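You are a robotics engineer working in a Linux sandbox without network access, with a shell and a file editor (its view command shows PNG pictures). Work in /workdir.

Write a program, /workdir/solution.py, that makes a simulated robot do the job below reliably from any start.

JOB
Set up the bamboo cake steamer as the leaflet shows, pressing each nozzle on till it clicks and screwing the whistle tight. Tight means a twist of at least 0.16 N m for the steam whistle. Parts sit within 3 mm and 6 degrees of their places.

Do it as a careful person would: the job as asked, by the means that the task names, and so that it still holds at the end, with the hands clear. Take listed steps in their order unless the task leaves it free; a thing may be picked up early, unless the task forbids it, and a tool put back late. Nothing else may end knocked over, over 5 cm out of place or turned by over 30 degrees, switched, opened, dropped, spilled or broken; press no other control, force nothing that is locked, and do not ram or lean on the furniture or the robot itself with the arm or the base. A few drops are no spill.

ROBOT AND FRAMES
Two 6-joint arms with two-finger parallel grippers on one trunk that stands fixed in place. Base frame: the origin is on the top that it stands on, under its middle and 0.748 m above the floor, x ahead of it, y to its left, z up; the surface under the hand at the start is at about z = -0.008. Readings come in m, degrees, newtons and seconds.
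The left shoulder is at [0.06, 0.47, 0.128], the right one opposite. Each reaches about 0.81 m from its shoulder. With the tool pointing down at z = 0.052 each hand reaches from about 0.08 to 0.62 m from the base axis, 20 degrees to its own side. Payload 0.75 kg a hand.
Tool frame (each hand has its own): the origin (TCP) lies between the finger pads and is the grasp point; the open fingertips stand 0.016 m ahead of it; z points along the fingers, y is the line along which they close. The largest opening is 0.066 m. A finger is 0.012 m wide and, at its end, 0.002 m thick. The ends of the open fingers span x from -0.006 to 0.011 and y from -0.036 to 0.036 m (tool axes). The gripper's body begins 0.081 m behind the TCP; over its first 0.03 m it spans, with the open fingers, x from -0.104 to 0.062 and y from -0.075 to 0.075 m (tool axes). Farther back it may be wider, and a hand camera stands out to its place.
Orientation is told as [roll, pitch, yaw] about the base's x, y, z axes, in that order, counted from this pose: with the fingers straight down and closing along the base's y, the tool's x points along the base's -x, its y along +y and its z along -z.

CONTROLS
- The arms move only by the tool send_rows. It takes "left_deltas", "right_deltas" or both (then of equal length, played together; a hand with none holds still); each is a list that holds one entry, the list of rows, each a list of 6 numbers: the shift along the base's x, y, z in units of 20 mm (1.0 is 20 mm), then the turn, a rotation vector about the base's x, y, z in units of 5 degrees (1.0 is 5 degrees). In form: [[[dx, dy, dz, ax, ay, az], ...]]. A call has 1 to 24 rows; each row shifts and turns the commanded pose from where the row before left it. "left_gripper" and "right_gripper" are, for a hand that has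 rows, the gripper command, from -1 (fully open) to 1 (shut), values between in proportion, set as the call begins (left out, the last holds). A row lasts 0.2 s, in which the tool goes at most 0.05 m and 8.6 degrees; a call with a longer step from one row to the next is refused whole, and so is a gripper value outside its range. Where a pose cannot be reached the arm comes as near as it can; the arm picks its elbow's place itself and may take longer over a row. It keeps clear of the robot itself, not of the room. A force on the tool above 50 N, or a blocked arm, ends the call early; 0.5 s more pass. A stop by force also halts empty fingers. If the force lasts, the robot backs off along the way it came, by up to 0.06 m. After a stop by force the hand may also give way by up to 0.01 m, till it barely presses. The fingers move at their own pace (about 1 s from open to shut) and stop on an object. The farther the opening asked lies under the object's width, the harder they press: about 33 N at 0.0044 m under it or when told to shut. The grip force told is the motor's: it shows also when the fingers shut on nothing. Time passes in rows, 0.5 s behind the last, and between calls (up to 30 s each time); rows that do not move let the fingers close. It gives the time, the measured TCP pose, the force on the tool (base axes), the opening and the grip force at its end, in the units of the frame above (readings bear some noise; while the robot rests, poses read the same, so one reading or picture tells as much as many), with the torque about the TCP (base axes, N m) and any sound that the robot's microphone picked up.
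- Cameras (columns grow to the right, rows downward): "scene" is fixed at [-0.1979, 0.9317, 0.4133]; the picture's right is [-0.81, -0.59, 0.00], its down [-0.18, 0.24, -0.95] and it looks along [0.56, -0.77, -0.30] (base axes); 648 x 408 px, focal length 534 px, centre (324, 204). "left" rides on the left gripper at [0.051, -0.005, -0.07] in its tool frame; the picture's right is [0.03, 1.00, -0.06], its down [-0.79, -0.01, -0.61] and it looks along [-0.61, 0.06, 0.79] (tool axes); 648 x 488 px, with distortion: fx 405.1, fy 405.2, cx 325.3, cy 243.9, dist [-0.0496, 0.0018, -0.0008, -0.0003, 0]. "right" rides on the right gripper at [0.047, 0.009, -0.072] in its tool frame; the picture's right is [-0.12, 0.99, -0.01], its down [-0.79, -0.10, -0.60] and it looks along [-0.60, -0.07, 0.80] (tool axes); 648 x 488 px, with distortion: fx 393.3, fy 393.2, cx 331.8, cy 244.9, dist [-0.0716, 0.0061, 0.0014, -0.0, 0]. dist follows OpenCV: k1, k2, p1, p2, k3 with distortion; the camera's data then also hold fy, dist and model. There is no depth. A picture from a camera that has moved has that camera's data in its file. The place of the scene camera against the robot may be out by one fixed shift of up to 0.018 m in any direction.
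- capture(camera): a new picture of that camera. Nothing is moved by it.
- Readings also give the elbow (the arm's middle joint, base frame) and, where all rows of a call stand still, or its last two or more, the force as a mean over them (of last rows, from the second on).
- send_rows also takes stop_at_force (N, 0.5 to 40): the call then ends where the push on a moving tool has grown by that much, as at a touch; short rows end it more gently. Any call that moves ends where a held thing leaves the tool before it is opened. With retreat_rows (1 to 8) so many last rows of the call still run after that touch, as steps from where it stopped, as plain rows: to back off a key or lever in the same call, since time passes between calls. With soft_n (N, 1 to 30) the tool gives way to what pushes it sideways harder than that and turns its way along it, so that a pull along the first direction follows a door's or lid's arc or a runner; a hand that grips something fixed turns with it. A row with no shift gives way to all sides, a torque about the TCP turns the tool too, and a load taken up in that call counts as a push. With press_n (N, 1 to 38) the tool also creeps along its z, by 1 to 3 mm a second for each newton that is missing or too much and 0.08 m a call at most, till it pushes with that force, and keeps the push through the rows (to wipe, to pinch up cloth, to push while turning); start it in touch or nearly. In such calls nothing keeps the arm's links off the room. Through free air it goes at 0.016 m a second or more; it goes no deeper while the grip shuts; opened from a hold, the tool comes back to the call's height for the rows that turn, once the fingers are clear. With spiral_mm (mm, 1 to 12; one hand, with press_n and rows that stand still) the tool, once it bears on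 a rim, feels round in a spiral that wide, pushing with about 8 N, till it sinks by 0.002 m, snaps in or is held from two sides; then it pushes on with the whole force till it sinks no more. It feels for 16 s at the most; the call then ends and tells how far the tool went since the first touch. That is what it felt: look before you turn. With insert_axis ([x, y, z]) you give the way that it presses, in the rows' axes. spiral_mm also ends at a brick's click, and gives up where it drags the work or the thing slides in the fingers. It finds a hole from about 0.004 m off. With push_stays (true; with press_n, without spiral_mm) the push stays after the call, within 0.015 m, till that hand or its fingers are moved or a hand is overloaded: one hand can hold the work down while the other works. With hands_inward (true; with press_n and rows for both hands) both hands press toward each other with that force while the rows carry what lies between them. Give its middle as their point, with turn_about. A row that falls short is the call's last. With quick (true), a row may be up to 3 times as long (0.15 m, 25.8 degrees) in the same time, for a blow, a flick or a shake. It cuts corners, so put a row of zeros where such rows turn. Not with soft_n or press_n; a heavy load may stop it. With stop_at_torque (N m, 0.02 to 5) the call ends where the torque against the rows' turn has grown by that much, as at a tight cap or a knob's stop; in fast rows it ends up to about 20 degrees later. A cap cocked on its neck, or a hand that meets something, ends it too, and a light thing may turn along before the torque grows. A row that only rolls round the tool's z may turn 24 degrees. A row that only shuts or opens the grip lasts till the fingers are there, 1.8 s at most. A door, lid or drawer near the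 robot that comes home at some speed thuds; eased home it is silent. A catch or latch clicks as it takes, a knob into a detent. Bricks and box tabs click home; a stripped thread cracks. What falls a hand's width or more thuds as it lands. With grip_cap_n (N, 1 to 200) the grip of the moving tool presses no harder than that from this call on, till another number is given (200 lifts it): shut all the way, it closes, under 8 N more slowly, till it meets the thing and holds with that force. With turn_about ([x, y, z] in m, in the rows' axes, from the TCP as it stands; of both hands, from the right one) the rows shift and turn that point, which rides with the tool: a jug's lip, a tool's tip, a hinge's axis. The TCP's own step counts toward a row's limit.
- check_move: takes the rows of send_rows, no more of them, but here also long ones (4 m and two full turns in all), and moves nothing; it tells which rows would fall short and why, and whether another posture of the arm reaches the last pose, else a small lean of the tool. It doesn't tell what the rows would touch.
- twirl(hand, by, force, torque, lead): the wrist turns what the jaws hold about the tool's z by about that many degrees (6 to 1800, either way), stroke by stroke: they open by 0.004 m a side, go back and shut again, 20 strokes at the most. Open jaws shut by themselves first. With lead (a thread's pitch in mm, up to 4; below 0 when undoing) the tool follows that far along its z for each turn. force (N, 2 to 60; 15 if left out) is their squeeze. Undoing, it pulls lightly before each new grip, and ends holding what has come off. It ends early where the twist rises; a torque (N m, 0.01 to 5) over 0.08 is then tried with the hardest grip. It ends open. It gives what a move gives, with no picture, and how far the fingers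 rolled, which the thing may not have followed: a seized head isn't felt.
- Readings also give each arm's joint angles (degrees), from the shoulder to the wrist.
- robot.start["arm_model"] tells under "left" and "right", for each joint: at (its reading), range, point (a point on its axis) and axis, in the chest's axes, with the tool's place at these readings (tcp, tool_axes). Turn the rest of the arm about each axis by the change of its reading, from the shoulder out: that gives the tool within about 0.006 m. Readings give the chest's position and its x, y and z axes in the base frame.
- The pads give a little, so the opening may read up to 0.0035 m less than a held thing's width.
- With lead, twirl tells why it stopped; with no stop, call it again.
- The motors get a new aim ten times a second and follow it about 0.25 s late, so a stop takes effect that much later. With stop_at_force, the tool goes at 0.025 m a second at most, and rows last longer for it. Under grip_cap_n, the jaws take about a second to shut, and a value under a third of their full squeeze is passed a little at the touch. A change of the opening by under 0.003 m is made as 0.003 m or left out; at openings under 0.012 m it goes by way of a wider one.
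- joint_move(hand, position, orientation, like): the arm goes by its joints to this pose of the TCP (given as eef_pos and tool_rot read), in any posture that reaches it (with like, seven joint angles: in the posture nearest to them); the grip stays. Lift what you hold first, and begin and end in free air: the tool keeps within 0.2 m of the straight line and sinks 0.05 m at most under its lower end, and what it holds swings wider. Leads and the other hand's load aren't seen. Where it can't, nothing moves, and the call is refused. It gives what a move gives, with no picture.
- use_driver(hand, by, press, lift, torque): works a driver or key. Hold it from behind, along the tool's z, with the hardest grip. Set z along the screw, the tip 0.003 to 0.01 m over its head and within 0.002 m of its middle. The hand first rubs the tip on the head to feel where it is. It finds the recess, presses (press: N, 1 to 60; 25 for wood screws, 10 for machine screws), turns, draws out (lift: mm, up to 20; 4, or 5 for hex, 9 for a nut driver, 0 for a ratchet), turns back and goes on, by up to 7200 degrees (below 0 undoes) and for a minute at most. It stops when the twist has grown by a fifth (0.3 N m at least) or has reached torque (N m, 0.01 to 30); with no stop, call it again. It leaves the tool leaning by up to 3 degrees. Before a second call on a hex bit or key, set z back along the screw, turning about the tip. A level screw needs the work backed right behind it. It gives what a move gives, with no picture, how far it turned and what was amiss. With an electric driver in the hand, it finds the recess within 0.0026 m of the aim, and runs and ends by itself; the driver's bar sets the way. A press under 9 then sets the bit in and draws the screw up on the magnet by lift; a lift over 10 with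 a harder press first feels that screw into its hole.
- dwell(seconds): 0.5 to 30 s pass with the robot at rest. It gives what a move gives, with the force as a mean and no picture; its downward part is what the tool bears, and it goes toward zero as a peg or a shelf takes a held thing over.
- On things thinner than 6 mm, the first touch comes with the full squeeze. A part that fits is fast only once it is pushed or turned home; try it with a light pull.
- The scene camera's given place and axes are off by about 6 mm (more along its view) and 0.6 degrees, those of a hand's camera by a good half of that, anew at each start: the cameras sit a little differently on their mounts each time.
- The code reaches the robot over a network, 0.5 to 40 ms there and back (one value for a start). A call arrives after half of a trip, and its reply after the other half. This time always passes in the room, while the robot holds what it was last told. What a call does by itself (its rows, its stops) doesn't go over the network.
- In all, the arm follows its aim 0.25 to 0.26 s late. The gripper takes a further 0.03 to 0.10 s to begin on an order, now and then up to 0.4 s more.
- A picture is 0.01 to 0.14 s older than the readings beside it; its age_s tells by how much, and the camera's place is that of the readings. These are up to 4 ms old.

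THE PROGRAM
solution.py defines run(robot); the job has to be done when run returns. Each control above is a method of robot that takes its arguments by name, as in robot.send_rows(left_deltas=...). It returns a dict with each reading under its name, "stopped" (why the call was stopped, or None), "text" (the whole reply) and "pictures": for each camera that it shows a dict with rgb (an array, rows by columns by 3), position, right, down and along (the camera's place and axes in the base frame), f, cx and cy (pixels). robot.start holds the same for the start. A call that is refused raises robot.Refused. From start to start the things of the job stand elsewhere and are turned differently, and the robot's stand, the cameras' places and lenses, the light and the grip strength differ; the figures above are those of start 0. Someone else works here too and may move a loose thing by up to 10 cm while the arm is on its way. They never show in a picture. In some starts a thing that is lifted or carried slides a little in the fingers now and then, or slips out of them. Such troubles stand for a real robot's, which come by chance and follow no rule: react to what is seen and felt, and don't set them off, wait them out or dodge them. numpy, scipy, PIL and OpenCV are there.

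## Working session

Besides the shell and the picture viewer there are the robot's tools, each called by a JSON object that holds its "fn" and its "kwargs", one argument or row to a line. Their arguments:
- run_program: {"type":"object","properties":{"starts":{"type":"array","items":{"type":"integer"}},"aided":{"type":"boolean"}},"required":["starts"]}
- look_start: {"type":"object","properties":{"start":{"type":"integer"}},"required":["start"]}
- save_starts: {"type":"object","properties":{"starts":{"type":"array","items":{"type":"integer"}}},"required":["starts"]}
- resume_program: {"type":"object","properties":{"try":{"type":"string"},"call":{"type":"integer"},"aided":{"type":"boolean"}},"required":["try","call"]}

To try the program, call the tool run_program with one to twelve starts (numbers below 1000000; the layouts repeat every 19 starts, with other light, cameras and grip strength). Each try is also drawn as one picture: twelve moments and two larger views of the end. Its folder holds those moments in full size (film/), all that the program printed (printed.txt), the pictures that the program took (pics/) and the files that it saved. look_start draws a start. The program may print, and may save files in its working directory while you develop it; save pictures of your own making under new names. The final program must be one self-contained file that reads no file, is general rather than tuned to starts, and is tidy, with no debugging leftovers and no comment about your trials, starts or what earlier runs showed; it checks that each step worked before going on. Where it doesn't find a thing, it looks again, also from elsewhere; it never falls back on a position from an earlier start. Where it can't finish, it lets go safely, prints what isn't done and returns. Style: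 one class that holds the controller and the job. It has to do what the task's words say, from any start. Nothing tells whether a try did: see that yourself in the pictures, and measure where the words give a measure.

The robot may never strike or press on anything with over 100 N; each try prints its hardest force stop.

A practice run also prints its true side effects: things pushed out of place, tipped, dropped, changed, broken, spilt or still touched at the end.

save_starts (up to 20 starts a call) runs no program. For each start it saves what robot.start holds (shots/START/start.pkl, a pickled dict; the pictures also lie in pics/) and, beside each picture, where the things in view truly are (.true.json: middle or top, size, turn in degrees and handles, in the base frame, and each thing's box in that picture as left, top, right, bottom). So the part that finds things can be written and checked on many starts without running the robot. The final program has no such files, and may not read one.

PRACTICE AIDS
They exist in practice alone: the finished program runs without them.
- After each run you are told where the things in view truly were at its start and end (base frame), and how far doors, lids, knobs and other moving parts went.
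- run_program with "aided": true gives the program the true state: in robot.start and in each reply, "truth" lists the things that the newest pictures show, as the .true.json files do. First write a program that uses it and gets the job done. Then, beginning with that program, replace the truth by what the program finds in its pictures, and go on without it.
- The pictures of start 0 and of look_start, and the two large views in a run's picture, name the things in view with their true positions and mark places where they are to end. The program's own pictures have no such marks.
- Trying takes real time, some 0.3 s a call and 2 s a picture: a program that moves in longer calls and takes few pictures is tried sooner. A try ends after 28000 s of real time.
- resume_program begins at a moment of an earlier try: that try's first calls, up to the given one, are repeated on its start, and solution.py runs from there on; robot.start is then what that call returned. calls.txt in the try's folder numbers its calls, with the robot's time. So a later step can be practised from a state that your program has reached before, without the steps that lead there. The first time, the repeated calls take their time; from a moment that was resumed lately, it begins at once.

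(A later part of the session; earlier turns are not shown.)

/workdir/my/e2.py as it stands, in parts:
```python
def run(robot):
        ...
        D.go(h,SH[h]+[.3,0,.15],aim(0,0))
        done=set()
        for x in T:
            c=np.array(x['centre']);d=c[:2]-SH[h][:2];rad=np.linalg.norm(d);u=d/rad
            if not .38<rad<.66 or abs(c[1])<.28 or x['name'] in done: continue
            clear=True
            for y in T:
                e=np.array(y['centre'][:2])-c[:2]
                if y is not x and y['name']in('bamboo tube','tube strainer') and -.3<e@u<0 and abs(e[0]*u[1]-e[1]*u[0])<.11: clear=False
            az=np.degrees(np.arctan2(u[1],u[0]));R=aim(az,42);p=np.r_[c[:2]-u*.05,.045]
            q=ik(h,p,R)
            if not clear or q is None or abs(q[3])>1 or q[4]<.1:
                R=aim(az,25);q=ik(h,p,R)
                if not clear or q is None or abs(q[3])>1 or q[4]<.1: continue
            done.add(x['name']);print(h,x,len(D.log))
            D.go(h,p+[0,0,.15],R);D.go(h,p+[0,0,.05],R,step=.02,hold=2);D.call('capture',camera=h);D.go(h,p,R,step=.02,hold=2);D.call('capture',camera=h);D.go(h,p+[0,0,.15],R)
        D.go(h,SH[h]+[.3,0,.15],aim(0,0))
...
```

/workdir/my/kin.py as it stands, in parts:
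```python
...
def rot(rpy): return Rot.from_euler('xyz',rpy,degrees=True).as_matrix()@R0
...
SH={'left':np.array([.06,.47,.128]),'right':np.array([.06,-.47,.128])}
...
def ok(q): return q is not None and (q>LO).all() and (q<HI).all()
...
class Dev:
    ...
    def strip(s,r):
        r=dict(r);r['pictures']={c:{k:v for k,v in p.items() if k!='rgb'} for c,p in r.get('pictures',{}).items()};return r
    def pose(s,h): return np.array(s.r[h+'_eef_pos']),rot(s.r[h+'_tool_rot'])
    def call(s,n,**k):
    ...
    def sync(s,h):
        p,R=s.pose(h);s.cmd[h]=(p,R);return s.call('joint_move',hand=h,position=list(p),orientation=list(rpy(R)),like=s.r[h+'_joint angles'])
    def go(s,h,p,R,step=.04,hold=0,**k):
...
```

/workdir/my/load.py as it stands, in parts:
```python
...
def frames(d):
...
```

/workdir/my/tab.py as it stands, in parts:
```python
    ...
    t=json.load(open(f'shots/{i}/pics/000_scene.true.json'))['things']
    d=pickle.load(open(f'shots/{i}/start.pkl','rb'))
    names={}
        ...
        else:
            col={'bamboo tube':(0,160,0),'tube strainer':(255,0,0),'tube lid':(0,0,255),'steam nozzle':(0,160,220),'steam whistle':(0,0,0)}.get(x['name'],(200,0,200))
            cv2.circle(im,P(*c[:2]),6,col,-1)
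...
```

View /workdir/my/z.png

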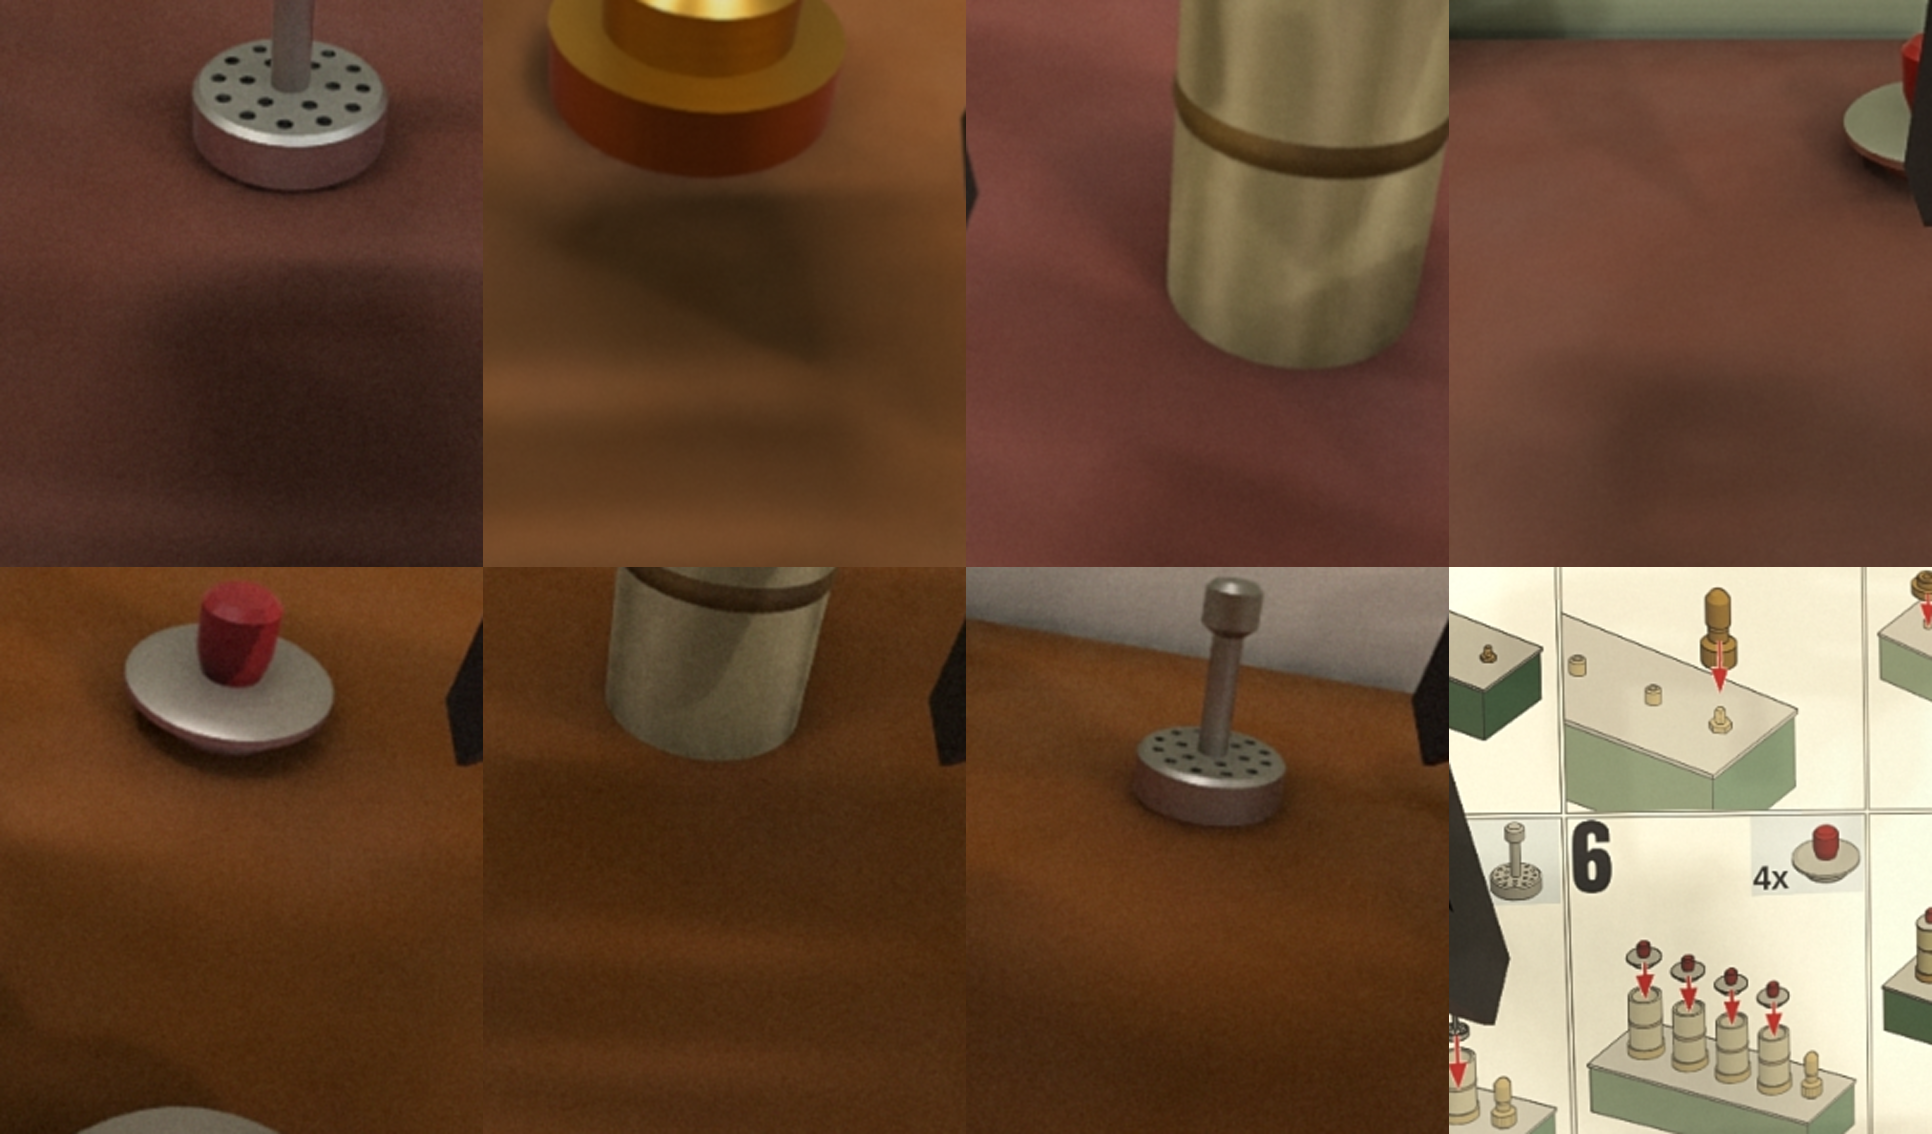

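```bash
cd /workdir; cat > my/vis.py <<'E'
import numpy as np, cv2
from functools import lru_cache
from kin import *
def unit(v): return v/np.linalg.norm(v,axis=-1,keepdims=True)
class Pic:
    def __init__(s,pic,rgb):
        s.f=np.array([pic['f'],pic.get('fy',pic['f'])]);s.c=np.array([pic['cx'],pic['cy']]);s.dist=np.array(pic.get('dist',np.zeros(5)))
        s.rgb=rgb;s.h,s.w=rgb.shape[:2]
        l=np.log(cv2.GaussianBlur(rgb.astype(np.float32),(0,0),.8)+18)
        s.feat=l@np.array([[.35,1.2,0],[.5,-1.2,.9],[.15,0,-.9]],np.float32)
        s.p=np.array(pic['position']);s.R=np.array([pic['right'],pic['down'],pic['along']]).T
        s.R=Rot.from_matrix(s.R).as_matrix()
        s.free=np.ones((s.h,s.w),np.uint8)
    def proj(s,P):
        xy=P[...,:2]/np.maximum(P[...,2:],1e-3);r2=np.minimum((xy**2).sum(-1,keepdims=True),2.)
        k1,k2,p1,p2=s.dist[:4];t=np.array([p2,p1])
        return (xy*(1+k1*r2+k2*r2*r2+2*np.clip(xy@t,-.01,.01)[...,None])+r2*t)*s.f+s.c
    def ray(s,uv):
        K=np.array([[s.f[0],0,s.c[0]],[0,s.f[1],s.c[1]],[0,0,1]])
        xy=cv2.undistortPoints(np.asarray(uv,float).reshape(-1,1,2),K,s.dist)[:,0]
        return np.c_[xy,np.ones(len(xy))]
    def sample(s,img,uv):
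        return cv2.remap(img,uv[...,0].astype(np.float32),uv[...,1].astype(np.float32),cv2.INTER_LINEAR,borderMode=cv2.BORDER_REPLICATE)
    def seen(s,uv):
        i=np.round(uv).astype(int);ok=(i[:,0]>2)&(i[:,0]<s.w-3)&(i[:,1]>2)&(i[:,1]<s.h-3)
        ok[ok]=s.free[i[ok,1],i[ok,0]]>0
        return ok
    def edges(s,uv,n,reach):
        """offset and strength of the best edge along each normal"""
        d=np.arange(-reach-1.,reach+1.1,.5);t=n[:,::-1]*[1,-1];line=uv[:,None]+d[:,None]*n[:,None]
        a,b,c=[s.sample(s.feat,line+k*t[:,None]) for k in(-1.,0,1.)];m=(a+b+c)/3
        g=np.linalg.norm(m[:,2:]-m[:,:-2],axis=-1);across=np.linalg.norm(a-c,axis=-1)[:,1:-1]/2
        g0,g1,g2=g[:,:-2],g[:,1:-1],g[:,2:];dd=d[2:-2]
        sc=np.where((g1>=g0)&(g1>=g2)&(across[:,1:-1]<.55*g1),g1/(g1+.06),0)*np.exp(-.5*(dd/(.7*reach))**2)
        j=sc.argmax(1);i=np.arange(len(uv));x,y,z=g0[i,j],g1[i,j],g2[i,j]
        return dd[j]+np.clip(.25*(z-x)/np.maximum(2*y-x-z,1e-6),-.3,.3),np.where(sc[i,j]>0,y,0)
    def outline(s,P,T):
        uv=s.proj(P);t=s.proj(P+T*1e-4)-uv;t/=np.linalg.norm(t,axis=1,keepdims=True)+1e-12
        return uv,t[:,::-1]*[1,-1]
def line(a,b,n):
    a=np.array(a,float);b=np.array(b,float);t=(np.arange(n)+.5)/n
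    return a+t[:,None]*(b-a),np.tile(unit(b-a),(n,1))
def cat(l): return [np.concatenate(x) for x in zip(*l)]
def mount(pic,r,h):
    R=rot(r[h+'_tool_rot']);return R.T@(pic.p-r[h+'_eef_pos']),R.T@pic.R
E
cat > my/fing.py <<'E'
import sys;sys.path.insert(0,'my')
from vis import *;from load import *
from scipy.optimize import least_squares
obs=[];cams=[]
for i in range(20):
    d=pickle.load(open(f'shots/{i}/start.pkl','rb'))
    for h in SH:
        p=Pic(d['pictures'][h],d['pictures'][h]['rgb']);cams.append(mount(p,d,h));obs.append((len(cams)-1,p,d[h+'_gripper_width']))
for st in(1,12,8,4):
    log,F=frames(f'runs/004_start{st}')
    for f in F:
        w=f['r'][f['h']+'_gripper_width']
        if w<.05: obs.append((2*st+(f['h']=='right'),Pic(f['pic'],cv2.imread(f['file'])[:,:,::-1]),w))
def model(g,w):
    out=[]
    for k,sg in enumerate((-1,1)):
        a,b,zt,y0,s1,s2,s3,th=g[8*k:8*k+8]
        y=w*500+y0
        out+=[line([a-1,sg*y,zt],[b+1,sg*y,zt],8),line([b-s1*2,sg*y,zt-2],[b-s1*40,sg*y,zt-40],12),line([a+s2*2,sg*(y+th+s3*2),zt-2],[a+s2*25,sg*(y+th+s3*25),zt-25],10)]
    P,T=cat(out);return P/1000,T
g0=np.array([6,-6,16,0,.2,.2,.3,2]*2,float)
def cam(c,e): return cams[c][0]+e[:3]/1000,Rot.from_rotvec(np.radians(e[3:])).as_matrix()@cams[c][1]
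E=np.zeros((len(cams),6));g=g0.copy()
if __name__=='__main__':
  for c,p,w in obs[:40]:
    P,T=model(g,w);best=[]
    gx=cv2.Sobel(p.feat,-1,1,0)/8;gy=cv2.Sobel(p.feat,-1,0,1)/8
    gx=cv2.GaussianBlur(gx,(0,0),2.5);gy=cv2.GaussianBlur(gy,(0,0),2.5)
    k=np.r_[0:12,20:25,30:42,50:55];P=P[k];T=T[k]
    for dz in range(-12,13,2):
        sh=np.array([[x,y,dz] for x in np.arange(-9,9,.7) for y in np.arange(-9,9,.7)])
        Pc=(P-cams[c][0])@cams[c][1];uv,n=p.outline(Pc,T@cams[c][1]);uv=p.proj(Pc[None]-sh[:,None]/1000)
        v=np.linalg.norm(p.sample(gx,uv)*n[:,:1]+p.sample(gy,uv)*n[:,1:],axis=-1);v=(v/(v+.03)).mean(1);best.append((v.max(),tuple(sh[v.argmax()])))
    E[c,:3]=cams[c][1]@np.array(max(best)[1])
  for reach in(14,10,6,4,3,2):
    M=[]
    for c,p,w in obs:
        P,T=model(g,w);t,R=cam(c,E[c]);uv,n=p.outline((P-t)@R,T@R);d,s=p.edges(uv,n,reach);M.append((uv+d[:,None]*n,n,(s>.04)*p.seen(uv)))
    def res(x):
        g=x[:16];E=x[16:].reshape(-1,6);o=[]
        for (c,p,w),(uv,n,wt) in zip(obs,M):
            P,T=model(g,w);t,R=cam(c,E[c]);r=((p.proj((P-t)@R)-uv)*n).sum(1)*wt;o.append(r/(1+(r/reach*3)**2)**.25)
        return np.concatenate(o+[(E/[3,3,3,.3,.3,.3]).ravel(),(g-g0)/5])
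    from scipy.sparse import lil_matrix
    x=np.r_[g,E.ravel()];S=lil_matrix((len(res(x)),len(x)));S[:,:16]=1
    for i,(c,p,w) in enumerate(obs): S[60*i:60*i+60,16+6*c:22+6*c]=1
    for i in range(E.size): S[60*len(obs)+i,16+i]=1
    from scipy.optimize._numdiff import approx_derivative
    for it in range(4):
        J=approx_derivative(res,x,method='2-point',sparsity=S).toarray();x=x-np.linalg.solve(J.T@J,J.T@res(x))
    g=x[:16];E=x[16:].reshape(-1,6);r=res(x)[:60*len(obs)].reshape(-1,60)
    print(reach,np.round(g,3),r.std())
  print(np.round(r.std(1),2));print(E.mean(0),E.std(0));print(np.round(np.array([cams[c][1].T@E[c,:3] for c in range(40)]).T,1))
  print(np.round(r.mean(0),2))
E
python3 my/fing.py
```

```text
14 [ 8.453 -2.25  18.642  1.318  0.161  0.223  0.364  0.032  8.7   -1.888
 18.39   0.55   0.155  0.221  0.372  0.047] 1.3872255053074787
10 [ 8.483 -2.241 18.379  1.23   0.161  0.221  0.375 -0.123  8.691 -1.977
 18.128  0.468  0.155  0.217  0.392 -0.122] 1.1248669632013792
6 [ 8.702 -1.838 17.721  0.986  0.164  0.215  0.392  0.156  8.86  -1.556
 17.428  0.233  0.159  0.213  0.405  0.287] 0.8228018437246994
4 [ 8.9340e+00 -1.3450e+00  1.6915e+01  6.7100e-01  1.6700e-01  2.0800e-01
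  4.1300e-01  5.8600e-01  9.0210e+00 -1.1480e+00  1.6732e+01 -1.0000e-03
  1.6200e-01  2.0900e-01  4.1600e-01  7.5400e-01] 0.5814079256807884
3 [ 9.032 -1.046 16.421  0.455  0.168  0.206  0.42   0.988  9.095 -0.937
 16.323 -0.113  0.163  0.207  0.421  1.065] 0.44094687443356056
2 [ 9.062 -0.894 16.131  0.324  0.168  0.203  0.427  1.278  9.126 -0.837
 16.116 -0.158  0.164  0.206  0.425  1.25 ] 0.3356532456426292
[0.25 0.41 0.24 0.4  0.25 0.27 0.22 0.21 0.28 0.38 0.26 0.4  0.44 0.18
 0.33 0.22 0.42 0.38 0.33 0.27 0.33 0.22 0.13 0.27 0.25 0.47 0.46 0.24
 0.31 0.23 0.2  0.33 0.31 0.54 0.24 0.18 0.19 0.18 0.32 0.26 0.42 0.37
 0.38 0.33 0.38 0.33 0.36 0.31 0.36 0.36 0.43 0.34 0.4  0.42 0.42 0.38]
[-0.14807142  0.00432636 -0.00220415 -0.00199674 -0.00471509  0.01891124] [2.7032183  1.76204488 3.57440588 0.31335255 0.15705507 0.18529162]
[[  4.   -1.5   1.   -0.4  -0.1  -0.9  -1.9   1.5   0.8  -1.2  -0.6   2.9
    0.9  -0.8  -2.1   1.3   0.5  -2.8   0.1  -1.1  -1.5   2.4   1.3  -2.4
    2.2  -3.4  -1.1   2.1   2.6  -2.3  -0.7   0.2   1.2  -1.8  -0.1  -0.6
   -1.4  -1.4   1.1   2.1]
 [  0.7   0.8  -0.6  -1.3  -2.6  -0.7   1.6  -0.5   2.8  -2.3  -1.2  -2.6
   -0.3   2.5   1.3   2.2   1.2  -0.1   2.1  -1.9  -2.4  -0.6   2.   -0.1
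   -2.1  -3.4   1.2  -1.    3.8  -2.4   3.4   2.3   1.6  -1.6   1.8   1.
    0.8  -2.    3.9  -2.2]
 [  1.9 -10.   -0.1  -0.4   7.8   1.6   0.3   2.5   3.3  -5.1  -5.7  -6.6
   -1.4   2.7  -7.8   5.   -3.4  -5.    1.1   5.5   5.5   0.9   2.6   3.8
    2.9  -2.6  -3.4  -1.4  -1.3   5.1  -0.5   1.9  -0.5   4.4  -0.5   4.9
    2.7   1.7  -5.   -3. ]]
[-0.05 -0.04 -0.01 -0.06 -0.08 -0.09 -0.1  -0.11  0.03  0.16  0.25  0.16
  0.12  0.07  0.05  0.06  0.07  0.08  0.07  0.08  0.    0.01 -0.01 -0.
  0.02 -0.02 -0.02 -0.02 -0.01  0.01  0.01  0.03  0.07  0.06  0.09  0.1
  0.12  0.14 -0.05 -0.19 -0.12 -0.16 -0.07 -0.05 -0.08 -0.07 -0.06 -0.02
 -0.06 -0.07 -0.01  0.01 -0.   -0.    0.01 -0.02 -0.01  0.03  0.02 -0.  ]
```

```bash
cd /workdir; cat > my/shape.py <<'E'
from vis import *
def finger_edges(w,far=40,near=25):
    out=[]
    for sg in(-1,1):
        y=w*500+.05
        out+=[line([8.1,sg*y,16],[.1,sg*y,16],8),line([-.85-.166*2,sg*y,14],[-.85-.166*far,sg*y,16-far],12),line([9.1+.41,sg*(y+1.3+.85),14],[9.1+.205*near,sg*(y+1.3+.426*near),16-near],10)]
    P,T=cat(out);return P/1000,T
def fit_edges(pics,model,x,sigma,reaches):
    """model(x, k) -> camera-frame points and tangents for picture k"""
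    x0=x.copy();x=x.copy()
    for reach in reaches:
        Js=[];ds=[];ws=[];n_seen=0
        for k,p in enumerate(pics):
            f=model(x,k);P,T=f(x);uv,n=p.outline(P,T);ok=p.seen(uv);n_seen+=ok.sum()
            d,s=p.edges(uv,n,reach)
            Js.append(np.array([((p.proj(f(x+e*sigma*1e-3)[0])-uv)*n).sum(1)*1e3 for e in np.eye(len(x))]).T);ds.append(d);ws.append(ok*s*s/(s*s+.05**2))
        J=np.vstack(Js);d=np.concatenate(ds);w0=np.concatenate(ws);dx=np.zeros(len(x))
        for c in(.6,.4,.25,.25):
            w=w0/(1+((d-J@dx)/max(c*reach,.5))**2)**2/.7**2;H=J.T@(J*w[:,None])+np.eye(len(x));dx=np.linalg.solve(H,J.T@(w*d)-(x-x0)/sigma)
        x=x+dx*sigma
    r=d-J@dx
    return x,(w0*np.exp(-.5*(r/.6)**2)).sum()/max(n_seen,1),n_seen/len(d),H/np.outer(sigma,sigma)
def calibrate(pics,ws,t,R):
    p=pics[0];P,T=finger_edges(ws[0],14,13);Pc=(P-t)@R;uv,n=p.outline(Pc,T@R);best=[]
    sm=cv2.GaussianBlur(p.feat,(0,0),2.5);gx=cv2.Sobel(sm,-1,1,0)/8;gy=cv2.Sobel(sm,-1,0,1)/8
    for dz in range(-14,15,2):
        sh=np.array([[x,y,dz] for x in np.arange(-9,9,.7) for y in np.arange(-9,9,.7)])/1000;uv=p.proj(Pc[None]-sh[:,None])
        v=np.linalg.norm(p.sample(gx,uv)*n[:,:1]+p.sample(gy,uv)*n[:,1:],axis=-1);v=(v/(v+.03)).mean(1);best.append((v.max(),tuple(sh[v.argmax()])))
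    def model(x,k):
        P,T=finger_edges(ws[k]);return lambda x:((P-x)@R,T@R)
    x,q,_,_=fit_edges(pics,model,t+R@np.array(max(best)[1]),np.full(3,.005),(8,5,3,2))
    return x,q
def mask_fingers(p,w,t,R):
    for sg in(-1,1):
        y=w*500
        P=np.array([[10,y-.7,16.6],[-1.6,y-.7,16.6],[-13.5,y-.7,-56],[-20,y+45,-60],[24,y+45,-56],[24.5,y+32,-56],[10,y+1.5,16.6]])*[1,sg,1]/1000
        Q=np.vstack([line(a,b,12)[0] if 0 else np.linspace(a,b,12) for a,b in zip(P,np.roll(P,-1,0))])
        cv2.fillPoly(p.free,[np.clip(p.proj((Q-t)@R),-3000,3000).astype(np.int32)],0)
# r, z, sharp, colour of the following segment
PROFILES={
'nozzle':[(5.5,0,1,''),(22.05,0,1,''),(22.05,10.5,1,'brass'),(14.3,10.5,1,''),(14.3,20,1,'brass'),(11.3,23.05,1,'brass'),(5.5,23.05,1,'dark')],
'tube':[(15.8,0,1,'wood'),(19,0,1,'wood'),(19,31.6,1,''),(19.65,33.6,0,''),(19,35.6,1,'wood'),(19,67.2,1,'wood'),(15.8,67.2,0,''),(14.8,66,1,''),(14.8,1.2,1,'')],
'strainer':[(0,0,0,''),(11.5,0,0,''),(14.2,2.5,1,''),(14.2,9,1,'steel'),(13,10,0,'steel'),(2.8,10,0,''),(2.8,33,0,''),(4.7,35,1,''),(4.7,41.5,1,'steel'),(3.7,42.6,0,'steel'),(0,42.6,0,'')],
'lid':[(0,0,0,''),(10,0,1,''),(14,4,0,''),(14,7,0,''),(20.65,7,1,''),(20.65,9,1,'steel'),(5.6,12.5,1,'red'),(7,18,0,'red'),(7,26,1,'red'),(5.2,27.8,1,'red'),(0,27.8,0,'')],
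'whistle':[(4,0,1,''),(13.2,0,1,'brass'),(13.2,16,1,''),(7.5,18,0,'brass'),(7.5,27,1,''),(5.5,28,0,''),(5.5,31,0,''),(8.5,32,1,'brass'),(8.5,54,0,'brass'),(6,58.5,0,'brass'),(2,60.5,1,''),(0,60.5,0,''),(0,12,0,''),(4,12,0,'')],
'stub':[(2.8,0,0,''),(5.7,0,1,'brass'),(5.7,10.5,1,'brass'),(4.2,12,1,'brass'),(2.8,12,1,'dark')],
'stud':[(0,0,0,''),(8,0,0,'brass'),(8,4,0,'brass'),(3.8,4,0,'brass'),(3.8,15,1,'brass'),(3,16,1,'brass'),(0,16,0,'')],
}
@lru_cache(None)
def solid(kind):
    m=np.zeros((400,140),np.uint8);cv2.fillPoly(m,[np.round(np.array([(r,z+4) for r,z,_,_ in PROFILES[kind]])*4).astype(np.int32)],1)
    return cv2.erode(m,np.ones((3,3),np.uint8))
@lru_cache(4000)
def contour(kind,el,dist):
    """points as (vertex index + fraction, angle, is_circle) seen from elevation el (deg) at dist (mm)"""
    pr=PROFILES[kind];V=np.array([p[:2] for p in pr]);V=np.vstack([V,V[:1]]);H=V[:,1].max()
    C=np.array([dist*np.cos(np.radians(el)),0,dist*np.sin(np.radians(el))+H/2]);S=[];step=min(max(dist/70,1.5),V[:,0].max()/2.5)
    for i,(r,z,sharp,_) in enumerate(pr):
        if sharp: S+=[(i,a,1) for a in np.linspace(0,2*np.pi,max(8,int(2*np.pi*r/step)),endpoint=False)]
        d=V[i+1]-V[i];L=np.linalg.norm(d);nr,nz=d[1]/L,-d[0]/L
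        if abs(nr*C[0])>abs(nr*r+nz*(z-C[2])) and r+V[i+1,0]>0:
            a=np.arccos((nr*r+nz*(z-C[2]))/(nr*C[0]));m=int(L*np.cos(np.radians(el))/step+.6)
            if nr>0: S+=[(i+(k+.5)/m,s*a,0) for k in range(m) for s in(-1,1)]
    S=np.array(S);P,T=points(V,S)
    Q=P[:,None]+unit(C-P)[:,None]*np.geomspace(1,80,60)[:,None]
    hid=solid(kind)[np.clip(np.round((Q[...,2]+4)*4).astype(int),0,399),np.minimum(np.round(np.hypot(Q[...,0],Q[...,1])*4).astype(int),139)].any(1)
    return S[~hid],P[~hid]/1000,T[~hid]
def points(V,S):
    i=S[:,0].astype(int);d=V[i+1]-V[i];rz_=V[i]+(S[:,0]-i)[:,None]*d;c,s=np.cos(S[:,1]),np.sin(S[:,1])
    return np.c_[rz_[:,0]*c,rz_[:,0]*s,rz_[:,1]],np.where(S[:,2:]>0,np.c_[-s,c,0*c],unit(np.c_[d[:,0]*c,d[:,0]*s,d[:,1]]))
HEIGHT={k:max(p[1] for p in v)/1000 for k,v in PROFILES.items()}
def basis(c,a):
    x=unit(-c+a*(c@a)+1e-9);return np.array([x,np.cross(a,x),a])
def view(kind,c,a):
    """c: centre in camera frame (unit scale), a: axis"""
    d=np.linalg.norm(c);return contour(kind,int(round(np.degrees(np.arcsin(-c@a/d))/1)),int(1.1**round(np.log(d*1000)/np.log(1.1))))
def placed(kind,c,a):
    S,P,T=view(kind,c,a);B=basis(c,a);return (P-[0,0,HEIGHT[kind]/2])@B,T@B
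def draw(im,p,P,col):
    for u in p.proj(P):
        if np.abs(u).max()<2000: cv2.circle(im,tuple(int(v) for v in np.round((u+.5)*im.shape[1]/p.w-.5)),0,col,-1)
E
cat > my/id1.py <<'E'
import sys;sys.path.insert(0,'my')
from shape import *;from load import *
KIND={'bamboo tube':'tube','tube strainer':'strainer','tube lid':'lid','steam nozzle':'nozzle'}
for st in map(int,sys.argv[1:]):
    log,F=frames(f'runs/004_start{st}');things={}
    for f in F:
        for t in f['truth']: things[(t['name'],tuple(t['centre']))]=t
    things=list(things.values());B=things[0];s=B['size'][0]/.33;z0=np.mean([t['centre'][2]-HEIGHT[KIND[t['name']]]*s/2 for t in things if t['name'] in KIND])
    objs=[(KIND[t['name']],np.r_[t['centre'][:2],z0+HEIGHT[KIND[t['name']]]*s/2]) for t in things if t['name'] in KIND]
    print(st,len(things),s,z0,[t for t in things if t['name'] not in KIND])
    out=[];ims=[]
    for h in SH:
        G=[f for f in F if f['h']==h];pics=[Pic(f['pic'],cv2.imread(f['file'])[:,:,::-1]) for f in G[:3]]
        ms=[mount(Pic(f['pic'],np.zeros((8,8,3),np.uint8)),f['r'],h) for f in G]
        t0=np.median([m[0] for m in ms],0);Rm=Rot.from_matrix([m[1] for m in ms]).mean().as_matrix()
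        t,q=calibrate(pics,[f['r'][h+'_gripper_width'] for f in G[:3]],t0,Rm);print(h,np.round((t-t0)*1000,1),q,np.std([m[0] for m in ms],0))
        for f in G[3:]:
            p=Pic(f['pic'],cv2.imread(f['file'])[:,:,::-1]);mask_fingers(p,.066,t,Rm)
            Rt=p.R@Rm.T;pt=p.p-Rt@t0;cp=pt+Rt@t;cR=p.R
            sm=cv2.GaussianBlur(p.feat,(0,0),1.5);gx=cv2.Sobel(sm,-1,1,0)/8;gy=cv2.Sobel(sm,-1,0,1)/8
            vis=[]
            for j,(k,c) in enumerate(objs):
                cc=(c-cp)@cR/s;u=p.proj(cc)
                if cc[2]<.05 or np.linalg.norm(cc)>.55 or u[0]<-20 or u[0]>668 or u[1]<-20 or u[1]>508: continue
                a=cR[2];P,T=placed(k,cc,a);uv,n=p.outline(P+cc,T);stp=max(1,len(uv)//60);uv=uv[::stp];n=n[::stp]
                sh=np.mgrid[-50:51:2,-50:51:2].reshape(2,-1).T;U=uv[None]+sh[:,None];X=p.sample(gx,U);Y=p.sample(gy,U)
                v=np.linalg.norm(X*n[:,:1]+Y*n[:,1:],axis=-1);tot=np.sqrt((X**2+Y**2).sum(-1))+1e-6;v=(v/(v+.02)*(v/tot)**6*p.sample(p.free,U)*(U[...,1]>0)*(U[...,0]>0)*(U[...,0]<647)).mean(1);b=v.argmax()
                c1=unit(p.ray(u+sh[b])[0])*np.linalg.norm(cc)
                def model(x,_):
                    P,T=placed(k,x,a);return lambda x:(P+x,T)
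                x,q,seen,H=fit_edges([p],model,c1,np.full(3,.02),(6,4,3,2,2))
                if q>.42 and seen>.75: vis.append((j,k,c,x,q,H))
            out.append(dict(h=h,i=f['i'],file=f['file'],pic=f['pic'],pt=pt,Rt=Rt,t=t,Rm=Rm,vis=vis,r=f['r'],cmd=f['cmd'][h]))
            im=p.rgb[:,:,::-1].copy();im[p.free==0]//=2
            for j,k,c,x,q,H in vis:
                draw(im,p,placed(k,x,cR[2])[0]+x,(0,255,0));u=p.proj(x).astype(int);cv2.line(im,tuple(u),tuple(p.proj((c-cp)@cR).astype(int)),(255,255,0));cv2.putText(im,'%.2f'%q,tuple(u+15),0,.4,(255,255,255))
            ims.append(im)
    pickle.dump((s,z0,things,objs,out),open(f'my/id{st}.pkl','wb'))
    ims=ims[2::9];cv2.imwrite('my/z.png',np.vstack([np.hstack(ims[k:k+3]) for k in(0,3,6)]))
E
time python3 my/id1.py 4 8 12 1
```

```text
4 19 0.9818181818181818 -0.004716136363636365 [{'name': 'cake boiler', 'centre': [0.404, -0.13, 0.039], 'size': [0.324, 0.112, 0.087], 'yaw': 88.0, 'tilt': 0, 'foot_top_z': [-0.005, 0.082]}, {'name': 'steam whistle', 'centre': [0.536, 0.369, 0.007], 'size': [0.026, 0.026, 0.059], 'yaw': -169.0, 'tilt': 96, 'foot_top_z': [-0.01, 0.023]}, {'name': 'leaflet', 'centre': [0.608, 0.002, 0.12], 'size': [0.396, 0.182, 0.25], 'yaw': -92.0, 'tilt': 0, 'foot_top_z': [-0.005, 0.245]}]
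left [-4.1  1.7  0.6] 0.5774063273766882 [0.00017579 0.00014868 0.00018965]
right [ 4.5 -0.2 -3.3] 0.6435340486719936 [0.0001774  0.00015866 0.00013544]
8 20 1.0727272727272725 -0.008798716577540104 [{'name': 'cake boiler', 'centre': [0.394, 0.003, 0.039], 'size': [0.354, 0.123, 0.095], 'yaw': -89.0, 'tilt': 0, 'foot_top_z': [-0.009, 0.086]}, {'name': 'steam whistle', 'centre': [0.354, -0.258, 0.004], 'size': [0.029, 0.029, 0.065], 'yaw': 7.0, 'tilt': 96, 'foot_top_z': [-0.014, 0.022]}, {'name': 'leaflet', 'centre': [0.612, 0.02, 0.121], 'size': [0.41, 0.188, 0.259], 'yaw': -99.0, 'tilt': 0, 'foot_top_z': [-0.009, 0.25]}]
left [ 1.1  0.1 -3.5] 0.5207907226900289 [0.00016035 0.00015634 0.0001423 ]
right [ 3.1 -1.9 -3.7] 0.5295485790262398 [0.00017224 0.00015566 0.00014919]
12 19 1.0939393939393938 -0.0054676704545454525 [{'name': 'cake boiler', 'centre': [0.342, -0.024, 0.043], 'size': [0.361, 0.125, 0.096], 'yaw': -100.0, 'tilt': 0, 'foot_top_z': [-0.005, 0.091]}, {'name': 'steam whistle', 'centre': [0.203, -0.292, 0.007], 'size': [0.029, 0.029, 0.066], 'yaw': 47.0, 'tilt': 96, 'foot_top_z': [-0.011, 0.026]}, {'name': 'leaflet', 'centre': [0.588, -0.031, 0.121], 'size': [0.401, 0.184, 0.254], 'yaw': -99.0, 'tilt': 0, 'foot_top_z': [-0.005, 0.248]}]
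left [0.2 2.  3.7] 0.5516615945838926 [0.00018081 0.00016925 0.0001894 ]
right [ 4.9 -3.3 -0.1] 0.5609287850231174 [0.00019358 0.00013995 0.00015852]
1 18 1.112121212121212 -0.0045827840909090905 [{'name': 'cake boiler', 'centre': [0.395, -0.026, 0.044], 'size': [0.367, 0.127, 0.098], 'yaw': -93.0, 'tilt': 0, 'foot_top_z': [-0.005, 0.093]}, {'name': 'steam whistle', 'centre': [0.512, -0.472, 0.008], 'size': [0.03, 0.03, 0.067], 'yaw': 29.0, 'tilt': 96, 'foot_top_z': [-0.01, 0.027]}]
left [1.4 1.2 0.2] 0.590699894481927 [0.00016789 0.00017697 0.00018163]
right [1.1 0.3 0.4] 0.5150901341782227 [0.0001755  0.00017824 0.00015582]
real	0m37.058s
user	0m38.761s
sys	0m1.418s
```

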